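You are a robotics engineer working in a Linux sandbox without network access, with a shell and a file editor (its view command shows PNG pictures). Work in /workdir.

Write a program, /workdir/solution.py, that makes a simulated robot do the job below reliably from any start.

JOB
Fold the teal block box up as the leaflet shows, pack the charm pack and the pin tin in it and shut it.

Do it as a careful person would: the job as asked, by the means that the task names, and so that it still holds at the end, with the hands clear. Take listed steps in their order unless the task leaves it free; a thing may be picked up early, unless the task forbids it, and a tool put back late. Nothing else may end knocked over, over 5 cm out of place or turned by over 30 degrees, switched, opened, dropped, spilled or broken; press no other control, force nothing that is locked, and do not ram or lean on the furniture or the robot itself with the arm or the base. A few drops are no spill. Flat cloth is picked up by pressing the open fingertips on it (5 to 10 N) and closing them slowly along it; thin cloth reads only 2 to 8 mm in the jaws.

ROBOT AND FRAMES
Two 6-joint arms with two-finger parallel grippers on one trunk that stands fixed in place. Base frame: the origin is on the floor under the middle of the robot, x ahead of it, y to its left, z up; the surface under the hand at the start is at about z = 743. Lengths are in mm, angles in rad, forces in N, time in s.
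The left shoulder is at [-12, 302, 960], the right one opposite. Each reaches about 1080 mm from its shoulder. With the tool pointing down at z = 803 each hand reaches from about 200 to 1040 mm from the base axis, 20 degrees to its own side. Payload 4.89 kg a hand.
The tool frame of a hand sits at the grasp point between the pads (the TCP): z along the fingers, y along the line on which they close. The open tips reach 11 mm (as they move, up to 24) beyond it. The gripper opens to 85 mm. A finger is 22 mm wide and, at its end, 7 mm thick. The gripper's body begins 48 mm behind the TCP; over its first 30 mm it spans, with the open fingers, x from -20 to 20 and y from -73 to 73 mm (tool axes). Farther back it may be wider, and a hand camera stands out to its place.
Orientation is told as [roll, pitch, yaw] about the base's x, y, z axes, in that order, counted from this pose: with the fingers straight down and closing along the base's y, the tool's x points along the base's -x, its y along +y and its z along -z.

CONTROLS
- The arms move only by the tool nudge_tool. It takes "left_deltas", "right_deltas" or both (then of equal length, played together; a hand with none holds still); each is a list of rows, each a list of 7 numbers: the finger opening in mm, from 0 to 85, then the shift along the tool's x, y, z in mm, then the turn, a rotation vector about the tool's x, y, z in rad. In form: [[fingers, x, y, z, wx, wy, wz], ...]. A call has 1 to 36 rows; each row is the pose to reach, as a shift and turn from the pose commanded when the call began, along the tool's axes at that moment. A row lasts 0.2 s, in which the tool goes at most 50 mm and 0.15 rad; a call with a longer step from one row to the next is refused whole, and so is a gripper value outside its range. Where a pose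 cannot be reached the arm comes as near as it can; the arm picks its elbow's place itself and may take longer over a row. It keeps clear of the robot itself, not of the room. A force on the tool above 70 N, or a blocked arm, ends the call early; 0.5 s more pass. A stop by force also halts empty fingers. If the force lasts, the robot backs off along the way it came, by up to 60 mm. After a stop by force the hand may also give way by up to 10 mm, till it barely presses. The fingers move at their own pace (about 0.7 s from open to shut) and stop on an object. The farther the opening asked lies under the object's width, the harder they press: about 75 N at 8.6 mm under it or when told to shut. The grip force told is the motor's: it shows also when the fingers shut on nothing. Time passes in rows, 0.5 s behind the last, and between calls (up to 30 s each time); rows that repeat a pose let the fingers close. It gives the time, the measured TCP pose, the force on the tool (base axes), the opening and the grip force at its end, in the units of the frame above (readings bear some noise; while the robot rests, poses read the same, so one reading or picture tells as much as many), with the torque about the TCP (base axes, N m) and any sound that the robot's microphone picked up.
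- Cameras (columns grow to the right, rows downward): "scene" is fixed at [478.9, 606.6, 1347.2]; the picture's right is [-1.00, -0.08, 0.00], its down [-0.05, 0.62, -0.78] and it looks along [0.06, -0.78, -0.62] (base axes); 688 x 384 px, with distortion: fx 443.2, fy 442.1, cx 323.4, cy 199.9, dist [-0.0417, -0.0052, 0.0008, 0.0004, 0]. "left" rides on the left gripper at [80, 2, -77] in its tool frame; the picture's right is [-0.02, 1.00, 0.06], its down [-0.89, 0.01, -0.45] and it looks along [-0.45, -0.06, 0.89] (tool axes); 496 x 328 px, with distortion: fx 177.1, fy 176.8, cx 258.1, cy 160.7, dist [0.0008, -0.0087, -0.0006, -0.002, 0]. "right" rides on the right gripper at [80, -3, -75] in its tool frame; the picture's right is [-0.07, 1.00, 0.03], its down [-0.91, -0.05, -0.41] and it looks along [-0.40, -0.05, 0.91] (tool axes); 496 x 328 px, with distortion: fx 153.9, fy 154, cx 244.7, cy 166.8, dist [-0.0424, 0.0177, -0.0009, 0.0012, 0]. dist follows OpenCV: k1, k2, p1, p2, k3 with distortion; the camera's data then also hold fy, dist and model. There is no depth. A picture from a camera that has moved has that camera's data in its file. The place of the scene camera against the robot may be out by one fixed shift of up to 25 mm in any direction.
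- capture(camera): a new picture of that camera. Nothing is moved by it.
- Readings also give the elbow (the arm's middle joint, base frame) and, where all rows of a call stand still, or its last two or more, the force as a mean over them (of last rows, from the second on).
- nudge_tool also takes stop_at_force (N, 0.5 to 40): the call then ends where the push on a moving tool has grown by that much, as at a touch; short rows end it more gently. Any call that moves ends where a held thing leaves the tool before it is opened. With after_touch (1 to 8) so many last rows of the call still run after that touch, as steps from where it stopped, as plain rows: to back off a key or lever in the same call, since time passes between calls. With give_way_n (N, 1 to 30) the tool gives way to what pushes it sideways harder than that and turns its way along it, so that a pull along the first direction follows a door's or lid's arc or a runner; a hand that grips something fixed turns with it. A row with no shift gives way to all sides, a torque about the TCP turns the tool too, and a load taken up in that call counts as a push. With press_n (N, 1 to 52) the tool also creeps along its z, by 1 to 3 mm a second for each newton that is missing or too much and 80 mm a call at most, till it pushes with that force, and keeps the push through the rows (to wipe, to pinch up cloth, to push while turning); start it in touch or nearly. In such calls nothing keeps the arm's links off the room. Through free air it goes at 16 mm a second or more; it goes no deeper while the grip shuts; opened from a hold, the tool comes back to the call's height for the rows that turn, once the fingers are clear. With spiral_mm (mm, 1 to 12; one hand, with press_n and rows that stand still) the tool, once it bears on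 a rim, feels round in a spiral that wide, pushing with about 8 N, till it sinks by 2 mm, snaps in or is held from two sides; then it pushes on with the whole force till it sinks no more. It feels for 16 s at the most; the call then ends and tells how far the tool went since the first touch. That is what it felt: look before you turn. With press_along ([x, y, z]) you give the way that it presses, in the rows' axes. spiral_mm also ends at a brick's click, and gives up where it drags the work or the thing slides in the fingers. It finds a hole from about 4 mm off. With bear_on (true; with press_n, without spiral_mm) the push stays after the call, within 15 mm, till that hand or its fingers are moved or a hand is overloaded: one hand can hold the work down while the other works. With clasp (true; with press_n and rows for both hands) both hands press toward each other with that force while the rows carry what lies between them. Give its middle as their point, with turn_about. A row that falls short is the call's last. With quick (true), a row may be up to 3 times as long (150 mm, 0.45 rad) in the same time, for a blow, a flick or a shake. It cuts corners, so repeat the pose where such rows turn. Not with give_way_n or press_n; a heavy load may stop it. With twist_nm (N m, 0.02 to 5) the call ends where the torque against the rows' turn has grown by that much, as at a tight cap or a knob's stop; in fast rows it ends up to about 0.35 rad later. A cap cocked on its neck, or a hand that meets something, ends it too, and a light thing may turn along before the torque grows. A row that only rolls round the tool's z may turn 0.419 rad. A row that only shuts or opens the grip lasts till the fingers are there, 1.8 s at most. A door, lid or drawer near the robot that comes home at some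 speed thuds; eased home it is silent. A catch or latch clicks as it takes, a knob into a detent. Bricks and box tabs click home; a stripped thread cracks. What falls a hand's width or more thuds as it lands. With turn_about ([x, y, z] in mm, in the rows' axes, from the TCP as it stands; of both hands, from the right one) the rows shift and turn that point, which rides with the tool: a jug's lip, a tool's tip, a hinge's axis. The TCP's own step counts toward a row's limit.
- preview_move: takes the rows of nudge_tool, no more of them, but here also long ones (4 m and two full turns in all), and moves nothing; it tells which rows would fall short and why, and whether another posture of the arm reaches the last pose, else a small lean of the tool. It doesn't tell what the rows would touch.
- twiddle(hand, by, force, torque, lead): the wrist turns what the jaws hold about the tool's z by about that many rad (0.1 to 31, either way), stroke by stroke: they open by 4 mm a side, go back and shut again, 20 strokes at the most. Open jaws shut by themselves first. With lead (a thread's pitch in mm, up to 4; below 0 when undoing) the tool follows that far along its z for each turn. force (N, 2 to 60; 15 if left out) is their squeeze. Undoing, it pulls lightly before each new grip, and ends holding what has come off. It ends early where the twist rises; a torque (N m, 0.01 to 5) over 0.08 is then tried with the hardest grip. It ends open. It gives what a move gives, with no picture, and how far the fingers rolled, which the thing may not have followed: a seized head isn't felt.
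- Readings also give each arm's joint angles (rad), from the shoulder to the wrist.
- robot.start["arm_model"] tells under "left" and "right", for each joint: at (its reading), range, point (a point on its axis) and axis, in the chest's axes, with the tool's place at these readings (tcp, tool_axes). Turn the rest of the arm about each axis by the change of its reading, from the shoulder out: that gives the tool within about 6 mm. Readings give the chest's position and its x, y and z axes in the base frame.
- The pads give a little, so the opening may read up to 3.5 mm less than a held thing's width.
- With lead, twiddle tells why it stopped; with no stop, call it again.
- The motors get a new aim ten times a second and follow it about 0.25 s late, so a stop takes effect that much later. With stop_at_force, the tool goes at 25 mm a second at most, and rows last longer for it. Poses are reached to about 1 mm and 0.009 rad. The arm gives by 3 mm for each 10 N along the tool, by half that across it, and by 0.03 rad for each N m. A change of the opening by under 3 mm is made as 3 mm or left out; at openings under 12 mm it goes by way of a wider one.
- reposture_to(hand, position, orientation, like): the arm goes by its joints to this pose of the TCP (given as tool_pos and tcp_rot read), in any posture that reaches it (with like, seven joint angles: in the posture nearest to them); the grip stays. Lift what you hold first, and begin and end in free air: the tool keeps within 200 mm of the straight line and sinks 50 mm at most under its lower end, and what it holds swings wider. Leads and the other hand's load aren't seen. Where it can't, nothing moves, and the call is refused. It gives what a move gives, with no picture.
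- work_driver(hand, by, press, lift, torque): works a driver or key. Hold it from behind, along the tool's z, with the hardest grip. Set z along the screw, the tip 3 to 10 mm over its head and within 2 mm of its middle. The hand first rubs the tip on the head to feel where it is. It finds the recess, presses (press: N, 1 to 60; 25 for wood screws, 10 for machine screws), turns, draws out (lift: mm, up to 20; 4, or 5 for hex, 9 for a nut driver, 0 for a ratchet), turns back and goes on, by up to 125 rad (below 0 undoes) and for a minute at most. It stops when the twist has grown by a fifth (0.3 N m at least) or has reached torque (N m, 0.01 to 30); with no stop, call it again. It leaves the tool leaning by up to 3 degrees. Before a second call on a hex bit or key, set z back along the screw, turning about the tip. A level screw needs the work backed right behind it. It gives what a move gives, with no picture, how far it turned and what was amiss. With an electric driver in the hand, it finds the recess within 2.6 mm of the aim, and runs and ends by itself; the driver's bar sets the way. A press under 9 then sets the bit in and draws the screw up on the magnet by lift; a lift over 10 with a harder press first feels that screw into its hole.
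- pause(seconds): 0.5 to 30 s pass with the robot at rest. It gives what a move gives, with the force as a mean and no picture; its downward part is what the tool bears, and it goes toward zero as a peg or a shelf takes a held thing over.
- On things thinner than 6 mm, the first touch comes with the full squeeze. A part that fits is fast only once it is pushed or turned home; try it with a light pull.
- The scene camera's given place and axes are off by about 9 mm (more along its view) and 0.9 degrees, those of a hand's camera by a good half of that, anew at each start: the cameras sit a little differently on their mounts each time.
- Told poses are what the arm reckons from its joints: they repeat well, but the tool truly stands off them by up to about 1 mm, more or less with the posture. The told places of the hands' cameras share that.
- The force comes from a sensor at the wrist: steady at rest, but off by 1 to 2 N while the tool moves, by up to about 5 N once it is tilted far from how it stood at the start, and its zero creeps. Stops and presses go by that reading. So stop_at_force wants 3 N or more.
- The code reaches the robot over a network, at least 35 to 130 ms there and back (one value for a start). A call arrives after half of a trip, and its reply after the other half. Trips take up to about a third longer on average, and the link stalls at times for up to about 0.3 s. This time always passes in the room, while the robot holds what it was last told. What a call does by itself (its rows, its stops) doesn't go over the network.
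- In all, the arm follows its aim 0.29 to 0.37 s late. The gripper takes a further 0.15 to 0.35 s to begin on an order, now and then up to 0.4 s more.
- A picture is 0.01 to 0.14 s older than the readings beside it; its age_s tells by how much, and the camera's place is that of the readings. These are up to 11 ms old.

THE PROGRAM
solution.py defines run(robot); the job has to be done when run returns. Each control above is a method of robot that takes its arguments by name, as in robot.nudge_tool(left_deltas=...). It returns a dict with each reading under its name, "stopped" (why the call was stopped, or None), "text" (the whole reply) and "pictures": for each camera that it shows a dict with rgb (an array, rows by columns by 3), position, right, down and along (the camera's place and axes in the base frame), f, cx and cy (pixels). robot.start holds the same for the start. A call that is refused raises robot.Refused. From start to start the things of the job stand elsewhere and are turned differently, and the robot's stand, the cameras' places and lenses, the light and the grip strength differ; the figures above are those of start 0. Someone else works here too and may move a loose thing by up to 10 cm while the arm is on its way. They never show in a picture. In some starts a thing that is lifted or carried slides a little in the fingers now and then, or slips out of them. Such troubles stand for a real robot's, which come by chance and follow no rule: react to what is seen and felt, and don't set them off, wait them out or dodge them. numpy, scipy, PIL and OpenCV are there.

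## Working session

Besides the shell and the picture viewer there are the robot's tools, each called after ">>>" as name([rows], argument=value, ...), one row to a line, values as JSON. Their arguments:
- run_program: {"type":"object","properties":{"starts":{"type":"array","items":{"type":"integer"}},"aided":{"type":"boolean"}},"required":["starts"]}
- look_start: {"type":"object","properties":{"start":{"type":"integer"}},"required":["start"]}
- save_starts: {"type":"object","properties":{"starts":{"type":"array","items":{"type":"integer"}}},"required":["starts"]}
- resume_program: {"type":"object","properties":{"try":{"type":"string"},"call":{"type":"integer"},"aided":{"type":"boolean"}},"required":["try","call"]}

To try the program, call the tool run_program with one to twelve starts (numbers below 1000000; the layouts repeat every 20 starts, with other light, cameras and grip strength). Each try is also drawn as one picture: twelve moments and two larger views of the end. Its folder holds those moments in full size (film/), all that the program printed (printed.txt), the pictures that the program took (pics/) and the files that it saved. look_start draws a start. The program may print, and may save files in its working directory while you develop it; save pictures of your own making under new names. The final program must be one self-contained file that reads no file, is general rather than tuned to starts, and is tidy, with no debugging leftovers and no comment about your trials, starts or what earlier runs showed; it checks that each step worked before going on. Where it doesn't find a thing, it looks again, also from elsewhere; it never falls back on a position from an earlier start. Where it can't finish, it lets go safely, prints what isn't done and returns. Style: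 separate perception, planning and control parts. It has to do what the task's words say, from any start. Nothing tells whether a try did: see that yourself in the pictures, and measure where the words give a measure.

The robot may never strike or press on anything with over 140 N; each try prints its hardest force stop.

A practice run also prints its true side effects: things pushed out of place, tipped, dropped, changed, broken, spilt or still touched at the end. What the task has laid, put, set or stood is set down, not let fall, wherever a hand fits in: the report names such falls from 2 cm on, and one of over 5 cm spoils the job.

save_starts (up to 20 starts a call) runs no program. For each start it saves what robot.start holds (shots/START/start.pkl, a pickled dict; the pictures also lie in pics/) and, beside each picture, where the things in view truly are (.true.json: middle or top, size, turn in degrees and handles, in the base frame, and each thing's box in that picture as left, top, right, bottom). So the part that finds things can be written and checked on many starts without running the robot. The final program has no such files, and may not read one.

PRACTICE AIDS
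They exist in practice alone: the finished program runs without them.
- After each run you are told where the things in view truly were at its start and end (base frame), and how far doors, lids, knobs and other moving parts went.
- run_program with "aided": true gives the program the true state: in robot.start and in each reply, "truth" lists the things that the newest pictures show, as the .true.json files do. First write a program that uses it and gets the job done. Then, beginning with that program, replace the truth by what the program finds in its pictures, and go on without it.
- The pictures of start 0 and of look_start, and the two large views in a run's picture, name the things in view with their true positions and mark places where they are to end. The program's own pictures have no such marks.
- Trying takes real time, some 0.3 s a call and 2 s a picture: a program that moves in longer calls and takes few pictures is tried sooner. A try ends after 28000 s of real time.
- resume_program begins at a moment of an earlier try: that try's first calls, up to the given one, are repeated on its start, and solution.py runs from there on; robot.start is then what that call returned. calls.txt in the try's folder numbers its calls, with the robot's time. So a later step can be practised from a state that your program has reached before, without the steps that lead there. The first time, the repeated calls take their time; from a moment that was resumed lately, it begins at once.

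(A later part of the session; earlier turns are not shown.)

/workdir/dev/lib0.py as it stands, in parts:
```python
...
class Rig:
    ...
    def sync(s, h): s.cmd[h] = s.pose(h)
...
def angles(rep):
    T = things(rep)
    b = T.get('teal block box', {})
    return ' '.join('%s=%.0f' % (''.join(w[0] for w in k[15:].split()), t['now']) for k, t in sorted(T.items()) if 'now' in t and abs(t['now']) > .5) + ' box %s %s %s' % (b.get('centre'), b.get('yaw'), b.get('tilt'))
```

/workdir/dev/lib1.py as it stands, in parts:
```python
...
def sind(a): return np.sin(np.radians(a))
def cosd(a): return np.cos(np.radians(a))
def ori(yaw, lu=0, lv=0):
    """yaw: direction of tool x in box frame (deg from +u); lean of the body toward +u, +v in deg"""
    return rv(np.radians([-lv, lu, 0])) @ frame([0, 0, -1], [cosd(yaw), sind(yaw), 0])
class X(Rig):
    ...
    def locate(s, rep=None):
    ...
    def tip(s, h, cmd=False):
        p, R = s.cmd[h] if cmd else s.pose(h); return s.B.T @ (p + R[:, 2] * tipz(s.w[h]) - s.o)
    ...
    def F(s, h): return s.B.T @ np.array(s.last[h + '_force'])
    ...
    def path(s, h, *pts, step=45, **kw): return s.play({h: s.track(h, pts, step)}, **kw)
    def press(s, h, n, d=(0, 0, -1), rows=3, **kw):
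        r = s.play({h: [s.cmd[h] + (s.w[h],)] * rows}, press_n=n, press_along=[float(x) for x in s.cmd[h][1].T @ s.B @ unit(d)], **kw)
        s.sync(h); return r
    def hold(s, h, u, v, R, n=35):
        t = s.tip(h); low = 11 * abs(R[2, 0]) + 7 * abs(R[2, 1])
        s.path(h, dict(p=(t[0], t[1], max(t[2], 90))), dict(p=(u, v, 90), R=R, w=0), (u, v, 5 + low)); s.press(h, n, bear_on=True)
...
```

```bash
cd /workdir && ls dev runs && cat dev/lib0.py && cat dev/lib1.py
```

```text
dev:
e1.py
e10.py
e2.py
e3.py
e4.py
e5.py
e6.py
e7.py
e8.py
e9.py
lib0.py
lib1.py
m1.png
m2.png
m3.png
m4.png
montage.py
truth.py
vis0.py

runs:
002_start9
003_start2
004_start2
005_start14
006_start2
007_start2
008_start2
009_start2
010_start2
011_start2
012_start2
013_start17
013_start21
013_start22
013_start32
013_start38
import numpy as np, cv2, pickle
from scipy.spatial.transform import Rotation as Rot
np.set_printoptions(suppress=True, precision=1, linewidth=200)
R0 = np.diag([-1., 1., -1.])
def unit(v):
    v = np.asarray(v, float); return v / np.linalg.norm(v)
def rpy2R(r): return Rot.from_euler('xyz', r).as_matrix() @ R0
def R2rpy(R): return Rot.from_matrix(R @ R0.T).as_euler('xyz')
def rv(v): return Rot.from_rotvec(v).as_matrix()
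def logR(R): return Rot.from_matrix(R).as_rotvec()
def frame(z, x):
    z = unit(z); x = np.asarray(x, float); x = unit(x - z * (x @ z)); return np.c_[x, np.cross(z, x), z]
class Rig:
    def __init__(s, robot):
        s.r = robot; s.last = robot.start; s.cmd = {}; s.w = {}
        for h in ('left', 'right'):
            s.sync(h); s.w[h] = min(85, s.last[h + '_width'])
    def pose(s, h): return np.array(s.last[h + '_tool_pos'], float), rpy2R(s.last[h + '_tcp_rot'])
    def sync(s, h): s.cmd[h] = s.pose(h)
    def play(s, tracks, **kw):
        n = max(len(t) for t in tracks.values())
        tracks = {h: t + [t[-1]] * (n - len(t)) for h, t in tracks.items()}
        for i in range(0, n, 36):
            a = {}
            for h, t in tracks.items():
                p0, Rr = s.cmd[h]
                a[h + '_deltas'] = [[float(w)] + list(map(float, Rr.T @ (p - p0))) + list(map(float, logR(Rr.T @ R))) for p, R, w in t[i:i + 36]]
            s.last = s.r.nudge_tool(**a, **kw)
            for h, t in tracks.items():
                p, R, w = t[i:i + 36][-1]; s.cmd[h] = (p, R); s.w[h] = w
                if s.last['stopped']: s.sync(h)
            if s.last['stopped']:
                print('STOP', s.last['stopped'][:75]); break
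        return s.last
    def line(s, a, b, step=45, turn=.14):
        (p0, Ra), (p1, Rb, w) = a, b
        d = logR(Ra.T @ Rb)
        n = max(1, int(np.ceil(max(np.linalg.norm(p1 - p0) / step, np.linalg.norm(d) / turn))))
        return [(p0 + (p1 - p0) * k / n, Ra @ rv(d * k / n), w) for k in range(1, n + 1)]
    def go(s, h, p=None, R=None, w=None, step=45, **kw):
        p = s.cmd[h][0] if p is None else np.asarray(p, float); R = s.cmd[h][1] if R is None else R; w = s.w[h] if w is None else w
        return s.play({h: s.line(s.cmd[h], (p, R, w), step)}, **kw)
def cam_in_tool(st, h):
    c = st['pictures'][h]; p = np.array(st[h + '_tool_pos']); R = rpy2R(st[h + '_tcp_rot'])
    return R.T @ (c['position'] - p), R.T @ np.c_[c['right'], c['down'], c['along']]
def look_pose(ct, pos, along, down):
    z = unit(along); y = np.asarray(down, float); y = unit(y - z * (y @ z)); C = np.c_[np.cross(y, z), y, z]
    R = Rot.from_matrix(C @ ct[1].T).as_matrix()
    return np.asarray(pos, float) - R @ ct[0], R
PARTS = {'': (0, 0), 'back wall': (0, 113.2), 'front wall': (0, -113.2), 'inner wall': (0, -172.4), 'left back ear': (-108, 112.6), 'left front ear': (-108, -112.6),
         'right back ear': (108, 112.6), 'right front ear': (108, -112.6), 'left lid wing': (-97.7, 224.7), 'right lid wing': (97.7, 224.7), 'left side': (-108.3, 0), 'right side': (108.3, 0),
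         'lid': (0, 221.3), 'lid flap': (0, 324.5), 'wall top': (0, -143.1)}
def things(rep):
    t = rep.get('truth') or []
    if isinstance(t, dict):
        out = {}
        for v in t.values():
            for x in (v['things'] if isinstance(v, dict) else v if isinstance(v, list) else []): out[x['name']] = x
        return out
    return {x['name']: x for x in t}
def true_box(rep):
    T = things(rep); A = []; B = []
    for n, uv in PARTS.items():
        k = ('teal block box ' + n).strip()
        if k in T: A.append(uv); B.append(T[k]['centre'][:2])
    A = np.array(A, float); B = np.array(B); a = A - A.mean(0); b = B - B.mean(0)
    th = np.arctan2((a[:, 0] * b[:, 1] - a[:, 1] * b[:, 0]).sum(), (a * b).sum())
    R = rv([0, 0, th]); o = B.mean(0) - R[:2, :2] @ A.mean(0)
    return np.r_[o, T['teal block box']['foot_top_z'][0]], R
def angles(rep):
    T = things(rep)
    b = T.get('teal block box', {})
    return ' '.join('%s=%.0f' % (''.join(w[0] for w in k[15:].split()), t['now']) for k, t in sorted(T.items()) if 'now' in t and abs(t['now']) > .5) + ' box %s %s %s' % (b.get('centre'), b.get('yaw'), b.get('tilt'))
def tipz(w): return np.sqrt(57.5 ** 2 - (w / 2 - 5.7) ** 2) - 33
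def sind(a): return np.sin(np.radians(a))
def cosd(a): return np.cos(np.radians(a))
def ori(yaw, lu=0, lv=0):
    """yaw: direction of tool x in box frame (deg from +u); lean of the body toward +u, +v in deg"""
    return rv(np.radians([-lv, lu, 0])) @ frame([0, 0, -1], [cosd(yaw), sind(yaw), 0])
class X(Rig):
    def __init__(s, robot, dz=-.7):
        super().__init__(robot); s.dz = dz; s.T = {}; s.locate(robot.start)
    def locate(s, rep=None):
        T = things(rep or s.last); A = []; Bm = []
        piv = {'back wall': (0, 86.5), 'front wall': (0, -86.5), 'left side': (-81.5, 0), 'right side': (81.5, 0)}
        if abs(T.get('teal block box back wall', {}).get('now', 9)) < 1: piv['lid'] = (0, 139.6)
        for n, uv in piv.items():
            if 'teal block box ' + n in T: A.append(uv); Bm.append(T['teal block box ' + n]['pivot'][:2])
        b = T['teal block box']; A.append((0, 0)); Bm.append(b['centre'][:2])
        A = np.array(A, float); Bm = np.array(Bm); a = A - A.mean(0); c = Bm - Bm.mean(0)
        th = np.arctan2((a[:, 0] * c[:, 1] - a[:, 1] * c[:, 0]).sum(), (a * c).sum())
        s.B = rv([0, 0, th]); s.o = np.r_[Bm.mean(0) - s.B[:2, :2] @ A.mean(0), b['foot_top_z'][0] + s.dz]
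    def P(s, tip, R, w): return (s.o + s.B @ (np.array(tip, float) - R[:, 2] * tipz(w)), s.B @ R, w)
    def tip(s, h, cmd=False):
        p, R = s.cmd[h] if cmd else s.pose(h); return s.B.T @ (p + R[:, 2] * tipz(s.w[h]) - s.o)
    def rot(s, h): return s.B.T @ s.cmd[h][1]
    def F(s, h): return s.B.T @ np.array(s.last[h + '_force'])
    def track(s, h, pts, step=45):
        cur = s.cmd[h]; R = s.rot(h); w = s.w[h]; out = []
        for q in pts:
            st = step
            if isinstance(q, dict): R = q.get('R', R); w = q.get('w', w); st = q.get('step', step); q = q['p']
            t = s.P(q, R, w); out += s.line(cur, t, st); cur = t[:2]
        return out
    def path(s, h, *pts, step=45, **kw): return s.play({h: s.track(h, pts, step)}, **kw)
    def press(s, h, n, d=(0, 0, -1), rows=3, **kw):
        r = s.play({h: [s.cmd[h] + (s.w[h],)] * rows}, press_n=n, press_along=[float(x) for x in s.cmd[h][1].T @ s.B @ unit(d)], **kw)
        s.sync(h); return r
    def hold(s, h, u, v, R, n=35):
        t = s.tip(h); low = 11 * abs(R[2, 0]) + 7 * abs(R[2, 1])
        s.path(h, dict(p=(t[0], t[1], max(t[2], 90))), dict(p=(u, v, 90), R=R, w=0), (u, v, 5 + low)); s.press(h, n, bear_on=True)
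    def rep(s, tag, h): 
        print(tag, s.tip(h), 'F', s.F(h), angles(s.last), [l for l in s.last['text'].split('\n') if 'click' in l or 'sound' in l] or '')
```

```bash
cd /workdir && cat dev/e6.py dev/e7.py dev/e9.py dev/e10.py; cat dev/vis0.py dev/truth.py dev/montage.py
```

```text
def lift(g, h, sg, hinge, L, V, R, pre=4):
    t = g.tip(h)
    g.path(h, (t[0], t[1], max(t[2], 90)), dict(p=(sg * (hinge + L + 13), V, 90), R=R, w=0), (sg * (hinge + L + 13), V, 3))
    g.path(h, (sg * (hinge + L + 13), V, -3), step=1, stop_at_force=3); g.rep('touch', h)
    z0 = g.tip(h)[2] - .7
    r = L - pre
    g.path(h, (sg * (hinge + L + 12), V, z0), (sg * (hinge + r + 6), V, z0), step=4); g.rep('edge', h)
    g.path(h, *[(sg * (hinge + r * cosd(a) + 6), V, z0 + r * sind(a)) for a in (10, 25, 40)]); g.rep('lift', h)
    g.path(h, (sg * (hinge + L + 24), V, 30), (sg * (hinge + L + 24), V, 3)); g.rep('rest', h)
    return z0 + .7
def run(robot):
    g = X(robot)
    for sg in (-1, 1):
        g.hold('left', -sg * 30, 45, ori(90, -sg * 15, 18))
        V = -40
        z0 = lift(g, 'right', sg, 81.5, 53.5, V, ori(-90))
        def P(a, r=42): return (sg * (81.5 + 7 + r * cosd(a) + 1.5 * sind(a)), V, z0 + 1.5 + r * sind(a) - 1.5 * cosd(a))
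        g.path('right', (sg * 143, V, 4), (sg * 134, V, 16), (sg * 118, V, 30), P(90), step=10); g.rep('90', 'right')
        a0 = 90
        for a1 in (135, 150, 160, 168) if sg < 0 else (160,):
            g.path('right', *[P(a) for a in np.linspace(a0, a1, 6)], P(a1), P(a1)); g.rep('a %d' % a1, 'right')
            g.path('right', *[P(a, 38) for a in np.linspace(a1, 90, 5)], (sg * 135, V, 35)); g.rep('rest', 'right')
    robot.capture(camera='right')
def ear(g, h, sg, sv, s, gap=12):
    R = ori(90 * sv, sg * (90 - s), 0)
    n = np.array([-sg * sind(s), 0, cosd(s)]); up = np.array([sg * cosd(s), 0, sind(s)]); t = np.array([0, sv, 0.]); H = np.array([sg * 81.5, sv * 83.1, 1.5])
    w = 50; r = 38
    def P(th, hh=30):
        c = r * sind(th) - 1.5 * cosd(th) - (12.5 if th < 90 else 6 if th == 90 else 0)
        return H + n * (c - w / 2) + t * (r * cosd(th) + 11 + 1.5 * sind(th)) + up * hh
    p = g.tip(h)
    E = H + n * (gap / 2 - 1.5) - t * 29 + up * 30
    g.path(h, (p[0], p[1], max(p[2], 80)), dict(p=P(-45, 80), R=R, w=w), P(-45), *[P(a) for a in (-15, 15, 45, 70, 90, 115, 140)], E); g.rep('swept', h)
    g.path(h, dict(p=E, w=gap), E, E); g.rep('pinch %.1f' % g.last[h + '_width'], h)
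    g.path(h, dict(p=E, w=w), E, E, E + up * 50); g.rep('free', h)
def run(robot):
    g = X(robot)
    g.path('right', (135, -40, 90), (100, -150, 100))
    g.hold('left', 0, 30, ori(90, 0, 20), 20)
    ear(g, 'right', 1, -1, 78); ear(g, 'right', -1, -1, 85)
    g.path('left', (0, 30, 90), (0, 150, 100))
    g.hold('right', 0, -30, ori(-90, 0, -20), 20)
    ear(g, 'left', 1, 1, 78); ear(g, 'left', -1, 1, 85)
    g.path('right', (0, -30, 100), (0, -200, 100))
    g.hold('left', 0, 20, ori(90, 0, 22), 35)
    robot.capture(camera='left'); g.locate()
    h = 'right'; R = ori(180); U = 0; L = 111
    g.path(h, dict(p=(U, -86.5 - L - 14, 90), R=R, w=0), (U, -86.5 - L - 14, 3))
    g.path(h, (U, -86.5 - L - 14, -3), step=1, stop_at_force=3)
    z0 = g.tip(h)[2] - .7; r = L - 4
    g.path(h, (U, -86.5 - L - 13, z0), (U, -86.5 - r - 6, z0), step=4); g.rep('edge', h)
    g.path(h, *[(U, -86.5 - r * cosd(a) - 6, z0 + r * sind(a)) for a in (6, 16, 26, 36)]); g.rep('lift', h)
    g.path(h, (U, -215, 55), (U, -220, 6)); g.rep('rest', h)
    robot.capture(camera='scene')
def run(robot):
    g = X(robot)
    h = 'right'; U = 0
    def rep(tag): g.rep(tag, h)
    z0 = g.tip(h)[2]
    R = ori(-90)
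    g.path(h, (U, -216, 10), dict(p=(U, -216, 10), R=R), (U, -216, 3)); g.path(h, (U, -216, -3), step=1, stop_at_force=3)
    z0 = g.tip(h)[2]; r = 54.5 - 3
    g.path(h, (U, -215, z0 - .7), dict(p=(U, -143 - r - 11, z0 - .7), step=4)); rep('edge')
    g.path(h, *[(U, -143 - r * cosd(a) - 11, z0 - .7 + r * sind(a)) for a in (8, 20, 35, 50)]); rep('lift')
    R = ori(-90, 0, -25)
    def C(v, z): return np.array([U, v, z0 + z]) + R[:, 0] * 11
    def A(a, r): return C(-86.5 - r * cosd(a), 1.5 + r * sind(a))
    g.path(h, (U, -215, 45), dict(p=C(-204, 12), R=R)); rep('rest')
    g.path(h, C(-192, 12), A(14, 100), A(25, 95), A(40, 92), A(60, 92)); rep('60')
    g.path(h, A(80, 92), A(100, 92)); rep('100')
    def T(a, r): return C(-86.5 + r * sind(a), 54.5 + r * cosd(a))
    robot.capture(camera='left')
    for a in (45, 65, 85):
        g.path(h, T(a - 10, 42), T(a, 42)); rep('top %d' % a)
    robot.capture(camera='left')
    g.path(h, T(45, 42), T(0, 42), A(60, 92), A(50, 130)); rep('rest')
    robot.capture(camera='left')
def run(robot):
    g = X(robot); h = 'right'; V = -45; sg = -1
    g.hold('left', 35, 50, ori(90, 10, 20))
    g.locate(); R = ori(180); L = 53.5; hinge = 81.5
    g.path(h, dict(p=(sg * (hinge + L + 17), V, 60), R=R, w=0), (sg * (hinge + L + 17), V, 3))
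    g.path(h, (sg * (hinge + L + 17), V, -3), step=1, stop_at_force=3)
    z0 = g.tip(h)[2]; r = L - 3
    g.path(h, (sg * (hinge + L + 16), V, z0 - .7), dict(p=(sg * (hinge + r + 11), V, z0 - .7), step=4), (sg * (hinge + r + 11), V, z0 - .7), *[(sg * (hinge + r * cosd(a) + 11), V, z0 - .7 + r * sind(a)) for a in (10, 25, 45)])
    z0 = max(z0, -1)
    def P(a, r=44): return (sg * (81.5 + 11 + r * cosd(a) + 1.5 * sind(a)), V, z0 + 1.5 + r * sind(a) - 1.5 * cosd(a))
    def rep(tag): print(tag, g.F(h), angles(g.last).split(' box')[0], end=' | ')
    robot.capture(camera='right')
    g.path(h, (sg * 150, V, 35), (sg * 150, V, 3)); rep('rest')
    g.path(h, (sg * 143, V, 4), (sg * 138.5, V, 16), (sg * 122, V, 30), P(90), step=12); rep('90')
    g.path(h, *[P(a) for a in np.linspace(90, 150, 6)], *[P(a) for a in np.linspace(155, 185, 7)], P(185)); rep('max')
    g.path(h, *[P(a, 40) for a in np.linspace(170, 90, 6)], (sg * 135, V, 35)); rep('rest')
    g.last = robot.pause(seconds=4); rep('later')
import numpy as np, cv2
def project(c, P):
    d = np.asarray(P, float) - c['position']
    z = d @ c['along']; x = d @ c['right'] / z; y = d @ c['down'] / z
    k1, k2, p1, p2, k3 = c['dist']; r2 = x * x + y * y; s = 1 + k1 * r2 + k2 * r2 ** 2 + k3 * r2 ** 3
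    return np.stack([c['f'] * (x * s + 2 * p1 * x * y + p2 * (r2 + 2 * x * x)) + c['cx'], c['fy'] * (y * s + p1 * (r2 + 2 * y * y) + 2 * p2 * x * y) + c['cy']], -1)
def rectify(c, o, ex, ey, xr, yr, s, grid=10):
    X, Y = np.meshgrid(np.arange(xr[0], xr[1], 1 / s), np.arange(yr[0], yr[1], 1 / s))
    q = project(c, o + X[..., None] * ex + Y[..., None] * ey).astype(np.float32)
    im = cv2.remap(c['rgb'][..., ::-1].copy(), q[..., 0], q[..., 1], cv2.INTER_CUBIC)
    im = (255 * (im / 255.) ** .6).astype(np.uint8)
    for x in range(int(np.ceil(xr[0] / grid) * grid), xr[1], grid):
        for y in range(int(np.ceil(yr[0] / grid) * grid), yr[1], grid):
            cv2.circle(im, (int((x - xr[0]) * s), int((y - yr[0]) * s)), 1, (0, 0, 255) if x % 50 and y % 50 else (0, 255, 255), -1)
            if x % 50 == 0 and y % 50 == 0: cv2.putText(im, '%d,%d' % (x, y), (int((x - xr[0]) * s) + 2, int((y - yr[0]) * s) - 2), 0, .35, (0, 255, 255), 1)
    return im
import json, glob, numpy as np, pickle
def load(s):
    T={}
    for f in glob.glob(f'/workdir/shots/{s}/pics/*.true.json'):
        for t in json.load(open(f))['things']:
            T[t['name']]=t
    return T
if __name__=='__main__':
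    names=set()
    for s in range(20):
        T=load(s); names|=set(T)
        b=T['teal block box']; p=T['purple-edged project board']
        d=pickle.load(open(f'/workdir/shots/{s}/start.pkl','rb'))
        print(s,'box',b['centre'],b['size'],b['yaw'],'in',T['teal block box inside']['size'],'| board',p['centre'],p['size'],p['yaw'])
        for n in ('charm pack','pin tin'):
            if n in T: print('     ',n,T[n]['centre'],T[n]['size'],T[n]['yaw'],T[n]['tilt'],end='')
        print('  L',d['left_tool_pos'],d['left_tcp_rot'],'R',d['right_tool_pos'])
    print(names)
import sys, cv2, numpy as np
def montage(files, cols, out, scale=1.0):
    ims=[cv2.imread(f) for f in files]
    ims=[cv2.resize(i,None,fx=scale,fy=scale,interpolation=cv2.INTER_CUBIC if scale>1 else cv2.INTER_AREA) for i in ims]
    h=max(i.shape[0] for i in ims); w=max(i.shape[1] for i in ims)
    rows=(len(ims)+cols-1)//cols
    M=np.zeros((rows*h,cols*w,3),np.uint8)
    for k,i in enumerate(ims):
        r,c=divmod(k,cols)
        M[r*h:r*h+i.shape[0],c*w:c*w+i.shape[1]]=i
        cv2.putText(M,'/'.join(files[k].split('/')[-3:]).replace('/pics',''),(c*w+3,r*h+14),0,0.45,(0,0,255),1)
    cv2.imwrite(out,M)
if __name__=='__main__':
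    montage(sys.argv[4:],int(sys.argv[2]),sys.argv[1],float(sys.argv[3]))
```

View /workdir/start0/pics/000_scene.png

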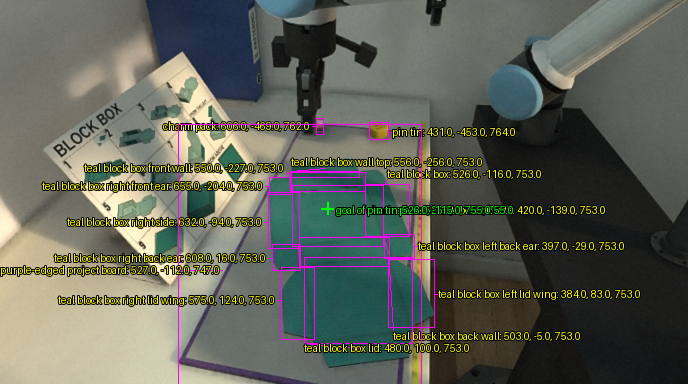

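```bash
cd /workdir && for d in runs/013_*; do echo $d; cat $d/printed.txt; echo; done; cat runs/013_start22/calls.txt | cut -c1-260; ls runs/013_start22 runs/013_start22/film runs/013_start22/pics
```

```text
runs/013_start17
STOP stopped in row 6 (right hand): the force on the tool changed by as much as 
rest [-0.3 -0.8 -0.2]  | 90 [-0.1 -0.2 -0.2]  | max [-1.1 -0.4  7.9]  | rest [ 0.1 -0.5 -0.3]  | later [-0.  -0.6  0. ]  | 
runs/013_start21
rest [0.7 0.5 0.1]  | 90 [-0.2  0.3  0.1]  | max [-2.3 -1.  14. ]  | rest [ 0.   0.3 -0.1]  | later [ 0.3  0.2 -0.1]  | 
runs/013_start22
STOP stopped in row 6 (right hand): the force on the tool changed by as much as 
rest [0.3 0.2 0.2] ls=1 | 90 [-0.3  0.   0.1] ls=1 | max [-2.9 -1.9  9. ] ls=1 | rest [0.  0.3 0.3] ls=1 | later [0.2 0.1 0.4] ls=1 | 
runs/013_start32
STOP stopped in row 6 (right hand): the force on the tool changed by as much as 
STOP stopped in row 5 (right hand): the force on the tool passed its limit at 70
rest [-0.  -0.9  0.5]  | 90 [-1.1 -0.4 -0.4]  | max [-4.7 -3.4 12.1]  | rest [ 0.5 -0.4 -0.4]  | later [ 0.4 -0.1 -0.4]  | 
runs/013_start38
STOP stopped in row 5 (right hand): the force on the tool changed by as much as 
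rest [-0.6 -0.2  0.2] ls=1 | 90 [ 0.2 -0.1 -0.4] ls=1 | max [-0.6  0.   9.6] ls=1 | rest [ 0.5 -0.2 -0.5] ls=1 | later [ 0.6  0.2 -0.1] ls=1 | 
1 3.5 s nudge_tool
2 4.9 s nudge_tool
3 9.0 s nudge_tool
4 10.8 s nudge_tool
5 13.3 s nudge_tool
6 13.4 s capture
7 14.6 s nudge_tool
8 17.1 s nudge_tool
9 20.6 s nudge_tool
10 22.8 s nudge_tool
11 27.5 s pause
runs/013_start22:
calls.txt
film
film.png
pics
printed.txt
solution.py

runs/013_start22/film:
00_0s.png
01_0s.png
02_9s.png
03_9s.png
04_15s.png
05_15s.png
06_21s.png
07_21s.png
08_27s.png
09_27s.png
10_28s.png
11_28s.png

runs/013_start22/pics:
000_left.json
000_left.png
000_right.json
000_right.png
000_scene.json
000_scene.png
007_right.json
007_right.png
```

```bash
cd /workdir && for d in runs/009_* runs/010_* runs/011_* runs/012_*; do echo $d; cat $d/printed.txt | cut -c1-220; echo; done
```

```text
runs/009_start2
STOP stopped in row 6 (right hand): the force on the tool changed by as much as 
touch [-149.4  -40.2   -0.2] F [ 0.   0.3 -0.5]  box [628.0, 39.0, 746.0] 6.0 0 
edge [-139.3  -39.5   -0.2] F [-7.3  0.4  2.5]  box [628.0, 39.0, 746.0] 6.0 0 
lift [-129.1  -39.7   29.8] F [-9.5 -0.7  0. ] ls=35 box [628.0, 39.0, 746.0] 6.0 0 
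rest [-157.4  -40.2    2.3] F [-0.5 -0.1 -0.5] ls=12 box [628.0, 39.0, 746.0] 6.0 0 
90 [-89.7 -40.1  42.1] F [-3.6  0.  -2.7] ls=94 box [629.0, 40.0, 746.0] 6.0 0 
a 135 [-59.8 -39.9  31.8] F [-3.2 -0.3  0.4] ls=132 box [629.0, 40.0, 746.0] 6.0 0 
rest [-133.8  -40.2   34.8] F [ 0.6  0.4 -0.5] ls=68 box [629.0, 40.0, 746.0] 6.0 0 
a 150 [-53.1 -40.   25.8] F [-7.3 -1.5  5.7] lbe=-15 lfe=-15 ls=142 box [629.0, 40.0, 746.0] 6.0 0 
rest [-133.5  -40.4   34.6] F [ 0.2  0.3 -0.5] lbe=-2 lfe=-2 ls=76 box [629.0, 40.0, 746.0] 6.0 0 
a 160 [-50.1 -39.6  22. ] F [-9.9 -1.3 13.2] lbe=-30 lfe=-30 ls=148 box [629.0, 40.0, 746.0] 6.0 0 
rest [-133.8  -40.5   34.6] F [ 0.2  0.3 -0.8] lbe=-13 lfe=-13 ls=81 box [629.0, 40.0, 746.0] 6.0 0 
a 168 [-48.  -39.9  17.4] F [-8.4 -2.4 13.1] lbe=-58 lfe=-58 ls=156 box [629.0, 40.0, 746.0] 6.0 0 
rest [-133.5  -40.    34.9] F [ 0.8  0.  -0.2] lbe=-32 lfe=-32 ls=86 box [629.0, 40.0, 746.0] 6.0 0 
STOP stopped in row 6 (right hand): the force on the tool changed by as much as 
touch [149.3 -39.7  -0.3] F [ 0.1  0.1 -0.2] lbe=-30 lfe=-30 ls=81 box [628.0, 40.0, 746.0] 6.0 0 
edge [140.  -40.4  -0.4] F [ 8.  -0.6  0.2] lbe=-29 lfe=-29 ls=81 box [628.0, 39.0, 746.0] 6.0 0 
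lift [128.7 -41.4  30.9] F [ 8.3 -1.1 -0.3] lbe=-29 lfe=-28 ls=80 rs=35 box [627.0, 38.0, 746.0] 6.0 0 
rest [159.4 -40.    2.9] F [-0.6  0.2 -0.1] lbe=-28 lfe=-28 ls=80 rs=12 box [627.0, 39.0, 746.0] 6.0 0 
90 [ 92.  -40.2  48. ] F [4.5 0.4 7.4] lbe=-27 lfe=-27 ls=80 rs=89 box [626.0, 38.0, 746.0] 6.0 0 
a 160 [ 52.  -39.7  25.1] F [ 2.6  0.9 12.7] lbe=-27 lfe=-27 ls=80 rbe=-19 rfe=-19 rs=144 box [626.0, 38.0, 746.0] 6.0 0 
rest [134.6 -39.8  34.4] F [-0.1  0.3 -0.4] lbe=-26 lfe=-27 ls=80 rbe=-6 rfe=-6 rs=74 box [626.0, 38.0, 746.0] 6.0 0 

runs/010_start2
STOP stopped in row 6 (left hand): the force on the tool passed its limit at 81 
swept [ 84.2 -54.5  32. ] F [-0.3 -1.  -0.6] lbe=-26 lfe=-27 ls=82 rbe=-6 rfe=145 rs=75 box [626.0, 38.0, 746.0] 6.0 0 
pinch 11.5 [ 84.6 -53.9  31.9] F [-0.4  0.2  0.2] lbe=-26 lfe=-27 ls=82 rbe=-6 rfe=169 rs=76 box [626.0, 38.0, 746.0] 6.0 0 
free [ 94.5 -54.2  80.7] F [-0.6  0.3 -1.2] lbe=-26 lfe=-27 ls=82 rbe=-6 rfe=88 rs=67 box [626.0, 38.0, 746.0] 6.0 0 
swept [-79.1 -54.2  31.3] F [-0.4 -0.5 -0.3] lbe=-26 lfe=146 ls=86 rbe=-6 rfe=87 rs=67 box [626.0, 38.0, 746.0] 6.0 0 
pinch 12.1 [-79.4 -54.1  31.5] F [-1.1  0.5 -1. ] lbe=-26 lfe=168 ls=86 rbe=-6 rfe=87 rs=67 box [626.0, 38.0, 746.0] 6.0 0 
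free [-83.  -53.9  81.5] F [-0.6  0.5 -1. ] lbe=-26 lfe=88 ls=80 rbe=-6 rfe=87 rs=67 box [626.0, 38.0, 746.0] 6.0 0 
swept [82.9 53.8 22.9] F [ 0.3  1.4 -0.1] lbe=-26 lfe=87 ls=80 rbe=146 rfe=87 rs=76 box [626.0, 38.0, 746.0] 6.0 0 
pinch 12.4 [83.3 53.7 22. ] F [ 0.5  0.8 -0.8] lbe=-26 lfe=87 ls=80 rbe=168 rfe=87 rs=75 box [626.0, 38.0, 746.0] 6.0 0 
free [93.8 54.1 70.8] F [ 0.3 -0.3 -0.6] lbe=-26 lfe=87 ls=80 rbe=93 rfe=87 rs=67 box [626.0, 38.0, 746.0] 6.0 0 
swept [-79.7  53.5  23.3] F [ 0.7  1.1 -0.5] lbe=148 lfe=87 ls=86 rbe=92 rfe=87 rs=67 box [626.0, 38.0, 746.0] 6.0 0 
pinch 12.4 [-79.7  53.4  23.5] F [ 0.4  0.1 -0.1] lbe=168 lfe=87 ls=82 rbe=92 rfe=87 rs=67 box [626.0, 38.0, 746.0] 6.0 0 
free [-83.5  53.3  73. ] F [ 0.4  0.9 -0.6] lbe=90 lfe=87 ls=76 rbe=92 rfe=87 rs=67 box [626.0, 38.0, 746.0] 6.0 0 
STOP stopped in row 6 (left hand): the force on the tool passed its limit at 70 
STOP stopped in row 2 (right hand): the force on the tool changed by as much as 
edge [   0.2 -202.9   -0.1] F [ -2.5 -10.3   3.6] lbe=88 lfe=87 ls=76 rbe=92 rfe=87 rs=67 box [627.0, 38.0, 746.0] 6.0 0 
lift [  -0.3 -178.7   61.7] F [-0.1  0.7 -0.7] iw=-1 lbe=88 lfe=87 ls=76 rbe=92 rfe=87 rs=67 box [627.0, 39.0, 746.0] 6.0 0 
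rest [   0.4 -219.3    5.4] F [ 0.5  0.6 -0.3] iw=-1 lbe=88 lfe=87 ls=76 rbe=92 rfe=87 rs=67 box [627.0, 38.0, 746.0] 6.0 0 

runs/011_start2
edge [   0.1 -202.9   -0.3] [-0.2 -9.5  2.2] [0.1, 0.0, 0.0]
lift [   0.  -203.     0.4] [-2.1 -8.6 -0.5] [0.4, 0.0, 0.0]
lift [   0.1 -202.8    3.6] [ 0.5 -7.2 -0.5] [1.1, 1.1, 1.0]
lift [   0.1 -201.9    9.8] [ 0.9 -7.5 -0.1] [1.9, 3.6, 3.5]
rest [   0.8 -215.2    9.1] [ 0.   1.3 -0.4] [0.7, 0.9, 1.0]
edge [   0.5 -208.4   -0.4] [ -1.9 -17.    4.4] [0.6, 0.9, 1.0]
lift [   0.9 -208.1    0.5] [ -2.8 -17.6   0.4] [-0.0, 1.9, 2.3]
lift [   0.9 -207.5    4.2] [ -0.4 -15.2   0.7] [-0.0, 3.9, 4.3]
lift [   0.9 -205.9    9.9] [ -0.6 -14.    0.8] [-0.0, 7.0, 7.4]
rest [   1.1 -214.8    9.5] [-0.2  0.7 -0.5] [0.6, 0.4, 0.6]
edge [  69.  -205.8   -0.2] [ -1.7 -15.7   4.3] [0.6, 0.4, 0.6]
lift [  69.  -205.4    0.9] [ -0.1 -16.    0.3] [0.8, 0.9, 0.8]
lift [  69.2 -205.     4.3] [ -0.2 -16.2  -0.1] [0.8, 2.7, 2.6]
lift [  69.4 -204.2    9.9] [ -0.7 -14.5   0.7] [0.7, 5.7, 5.6]
rest [  68.6 -214.6    9.2] [-0.6  0.8 -0.7] [0.6, 0.8, 1.0]

runs/012_start2
STOP stopped in row 6 (right hand): the force on the tool changed by as much as 
edge [   0.3 -208.9   -0.4] F [-0.5 -7.1  1.2] lbe=88 lfe=87 ls=76 rbe=92 rfe=87 rs=67 box [627.0, 38.0, 746.0] 6.0 0 
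lift [   0.4 -190.9   41.1] F [ -1.5 -10.    6.3] iw=30 lbe=88 lfe=87 ls=76 rbe=92 rfe=87 rs=67 wt=19 box [627.0, 39.0, 746.0] 6.0 0 
rest [   0.5 -214.6    7.8] F [-0.  -0.4 -0.7] iw=10 lbe=88 lfe=87 ls=76 rbe=92 rfe=87 rs=67 wt=5 box [627.0, 39.0, 746.0] 6.0 0 
60 [   0.5 -144.4   77. ] F [ 2.  -2.6  0. ] fw=37 iw=29 lbe=88 lfe=87 ls=76 rbe=92 rfe=87 rs=67 wt=23 box [627.0, 39.0, 746.0] 6.0 0 
100 [  0.1 -81.8  88.4] F [ 1.5 -1.   1.6] fw=77 iw=29 lbe=88 lfe=87 ls=76 rbe=92 rfe=87 rs=67 wt=23 box [627.0, 39.0, 746.0] 6.0 0 
top 45 [ -0.1 -67.5  81.5] F [-0.4 -0.3  2.9] fw=88 iw=29 lbe=88 lfe=91 ls=76 rbe=92 rfe=97 rs=67 wt=23 box [628.0, 39.0, 746.0] 6.0 0 
top 65 [ -0.3 -58.   72.1] F [-0.8  0.4  9.3] fw=92 iw=36 lbe=88 lfe=99 ls=77 rbe=92 rfe=109 rs=68 wt=27 box [628.0, 39.0, 746.0] 6.0 0 
top 85 [ -0.  -55.7  68.8] F [-7.7 -4.4 33.5] fw=93 iw=42 lbe=88 lfe=102 ls=78 rbe=92 rfe=115 rs=71 wt=32 box [628.0, 39.0, 746.0] 6.0 0 
rest [   0.1 -180.8   96.3] F [-0.8  0.3 -1.3] fw=48 iw=18 lbe=88 lfe=87 ls=78 rbe=92 rfe=87 rs=72 wt=13 box [628.0, 39.0, 746.0] 6.0 0 
```

```bash
cd /workdir && cat > dev/e11.py <<'EOF'
def run(robot):
    g = X(robot); h = 'right'; V = -42; L = 53.5; hinge = 81.5
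    def rep(tag): print(tag, g.tip(h)[[0, 2]], g.F(h)[[0, 2]], angles(g.last).split(' box')[0], end=' | ')
    for sg, R, off in ((-1, ori(180), 11), (1, ori(-90), 6)):
        if sg > 0:
            t = g.tip('left'); g.path('left', (t[0], t[1], 40)); g.sync('left')
        g.hold('left', -sg * 32, 50, ori(90, -sg * 10, 20))
        g.locate()
        t = g.tip(h)
        g.path(h, (t[0], t[1], max(90, t[2])), dict(p=(sg * (hinge + L + off + 6), V, 90), R=R, w=0), (sg * (hinge + L + off + 6), V, 4))
        g.path(h, (sg * (hinge + L + off + 6), V, -4), step=1, stop_at_force=3)
        z0 = g.tip(h)[2]; r = L - 6
        g.path(h, (sg * (hinge + L + off + 1), V, z0 - .7))
        g.press(h, 14, (-sg, 0, 0), rows=1); rep('push')
        t = g.tip(h, True)
        g.path(h, *[t + (-sg * r * (1 - cosd(a)), 0, r * sind(a)) for a in (10, 25, 45)]); rep('lift')
        def P(a, r=44): return (sg * (81.5 + off + r * cosd(a) + 1.5 * sind(a)), V, z0 + 1.5 + r * sind(a) - 1.5 * cosd(a))
        g.path(h, (sg * (145 + off), V, 35)); g.sync(h)
        robot.capture(camera='right')
        g.path(h, (sg * (140 + off), V, 3)); rep('rest')
        g.path(h, (sg * (134 + off), V, 4), (sg * (127.5 + off), V, 16), (sg * (111 + off), V, 30), P(90), step=12); rep('90')
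        g.path(h, *[P(a) for a in np.linspace(90, 150, 6)], *[P(a) for a in np.linspace(155, 185, 7)], P(185)); rep('max')
        g.path(h, *[P(a, 40) for a in np.linspace(170, 90, 6)], (sg * 135, V, 35)); rep('rest')
        g.last = robot.pause(seconds=2); rep('later'); print()
EOF
cat dev/lib0.py dev/lib1.py dev/e11.py > solution.py
```

```text
(no output)
```

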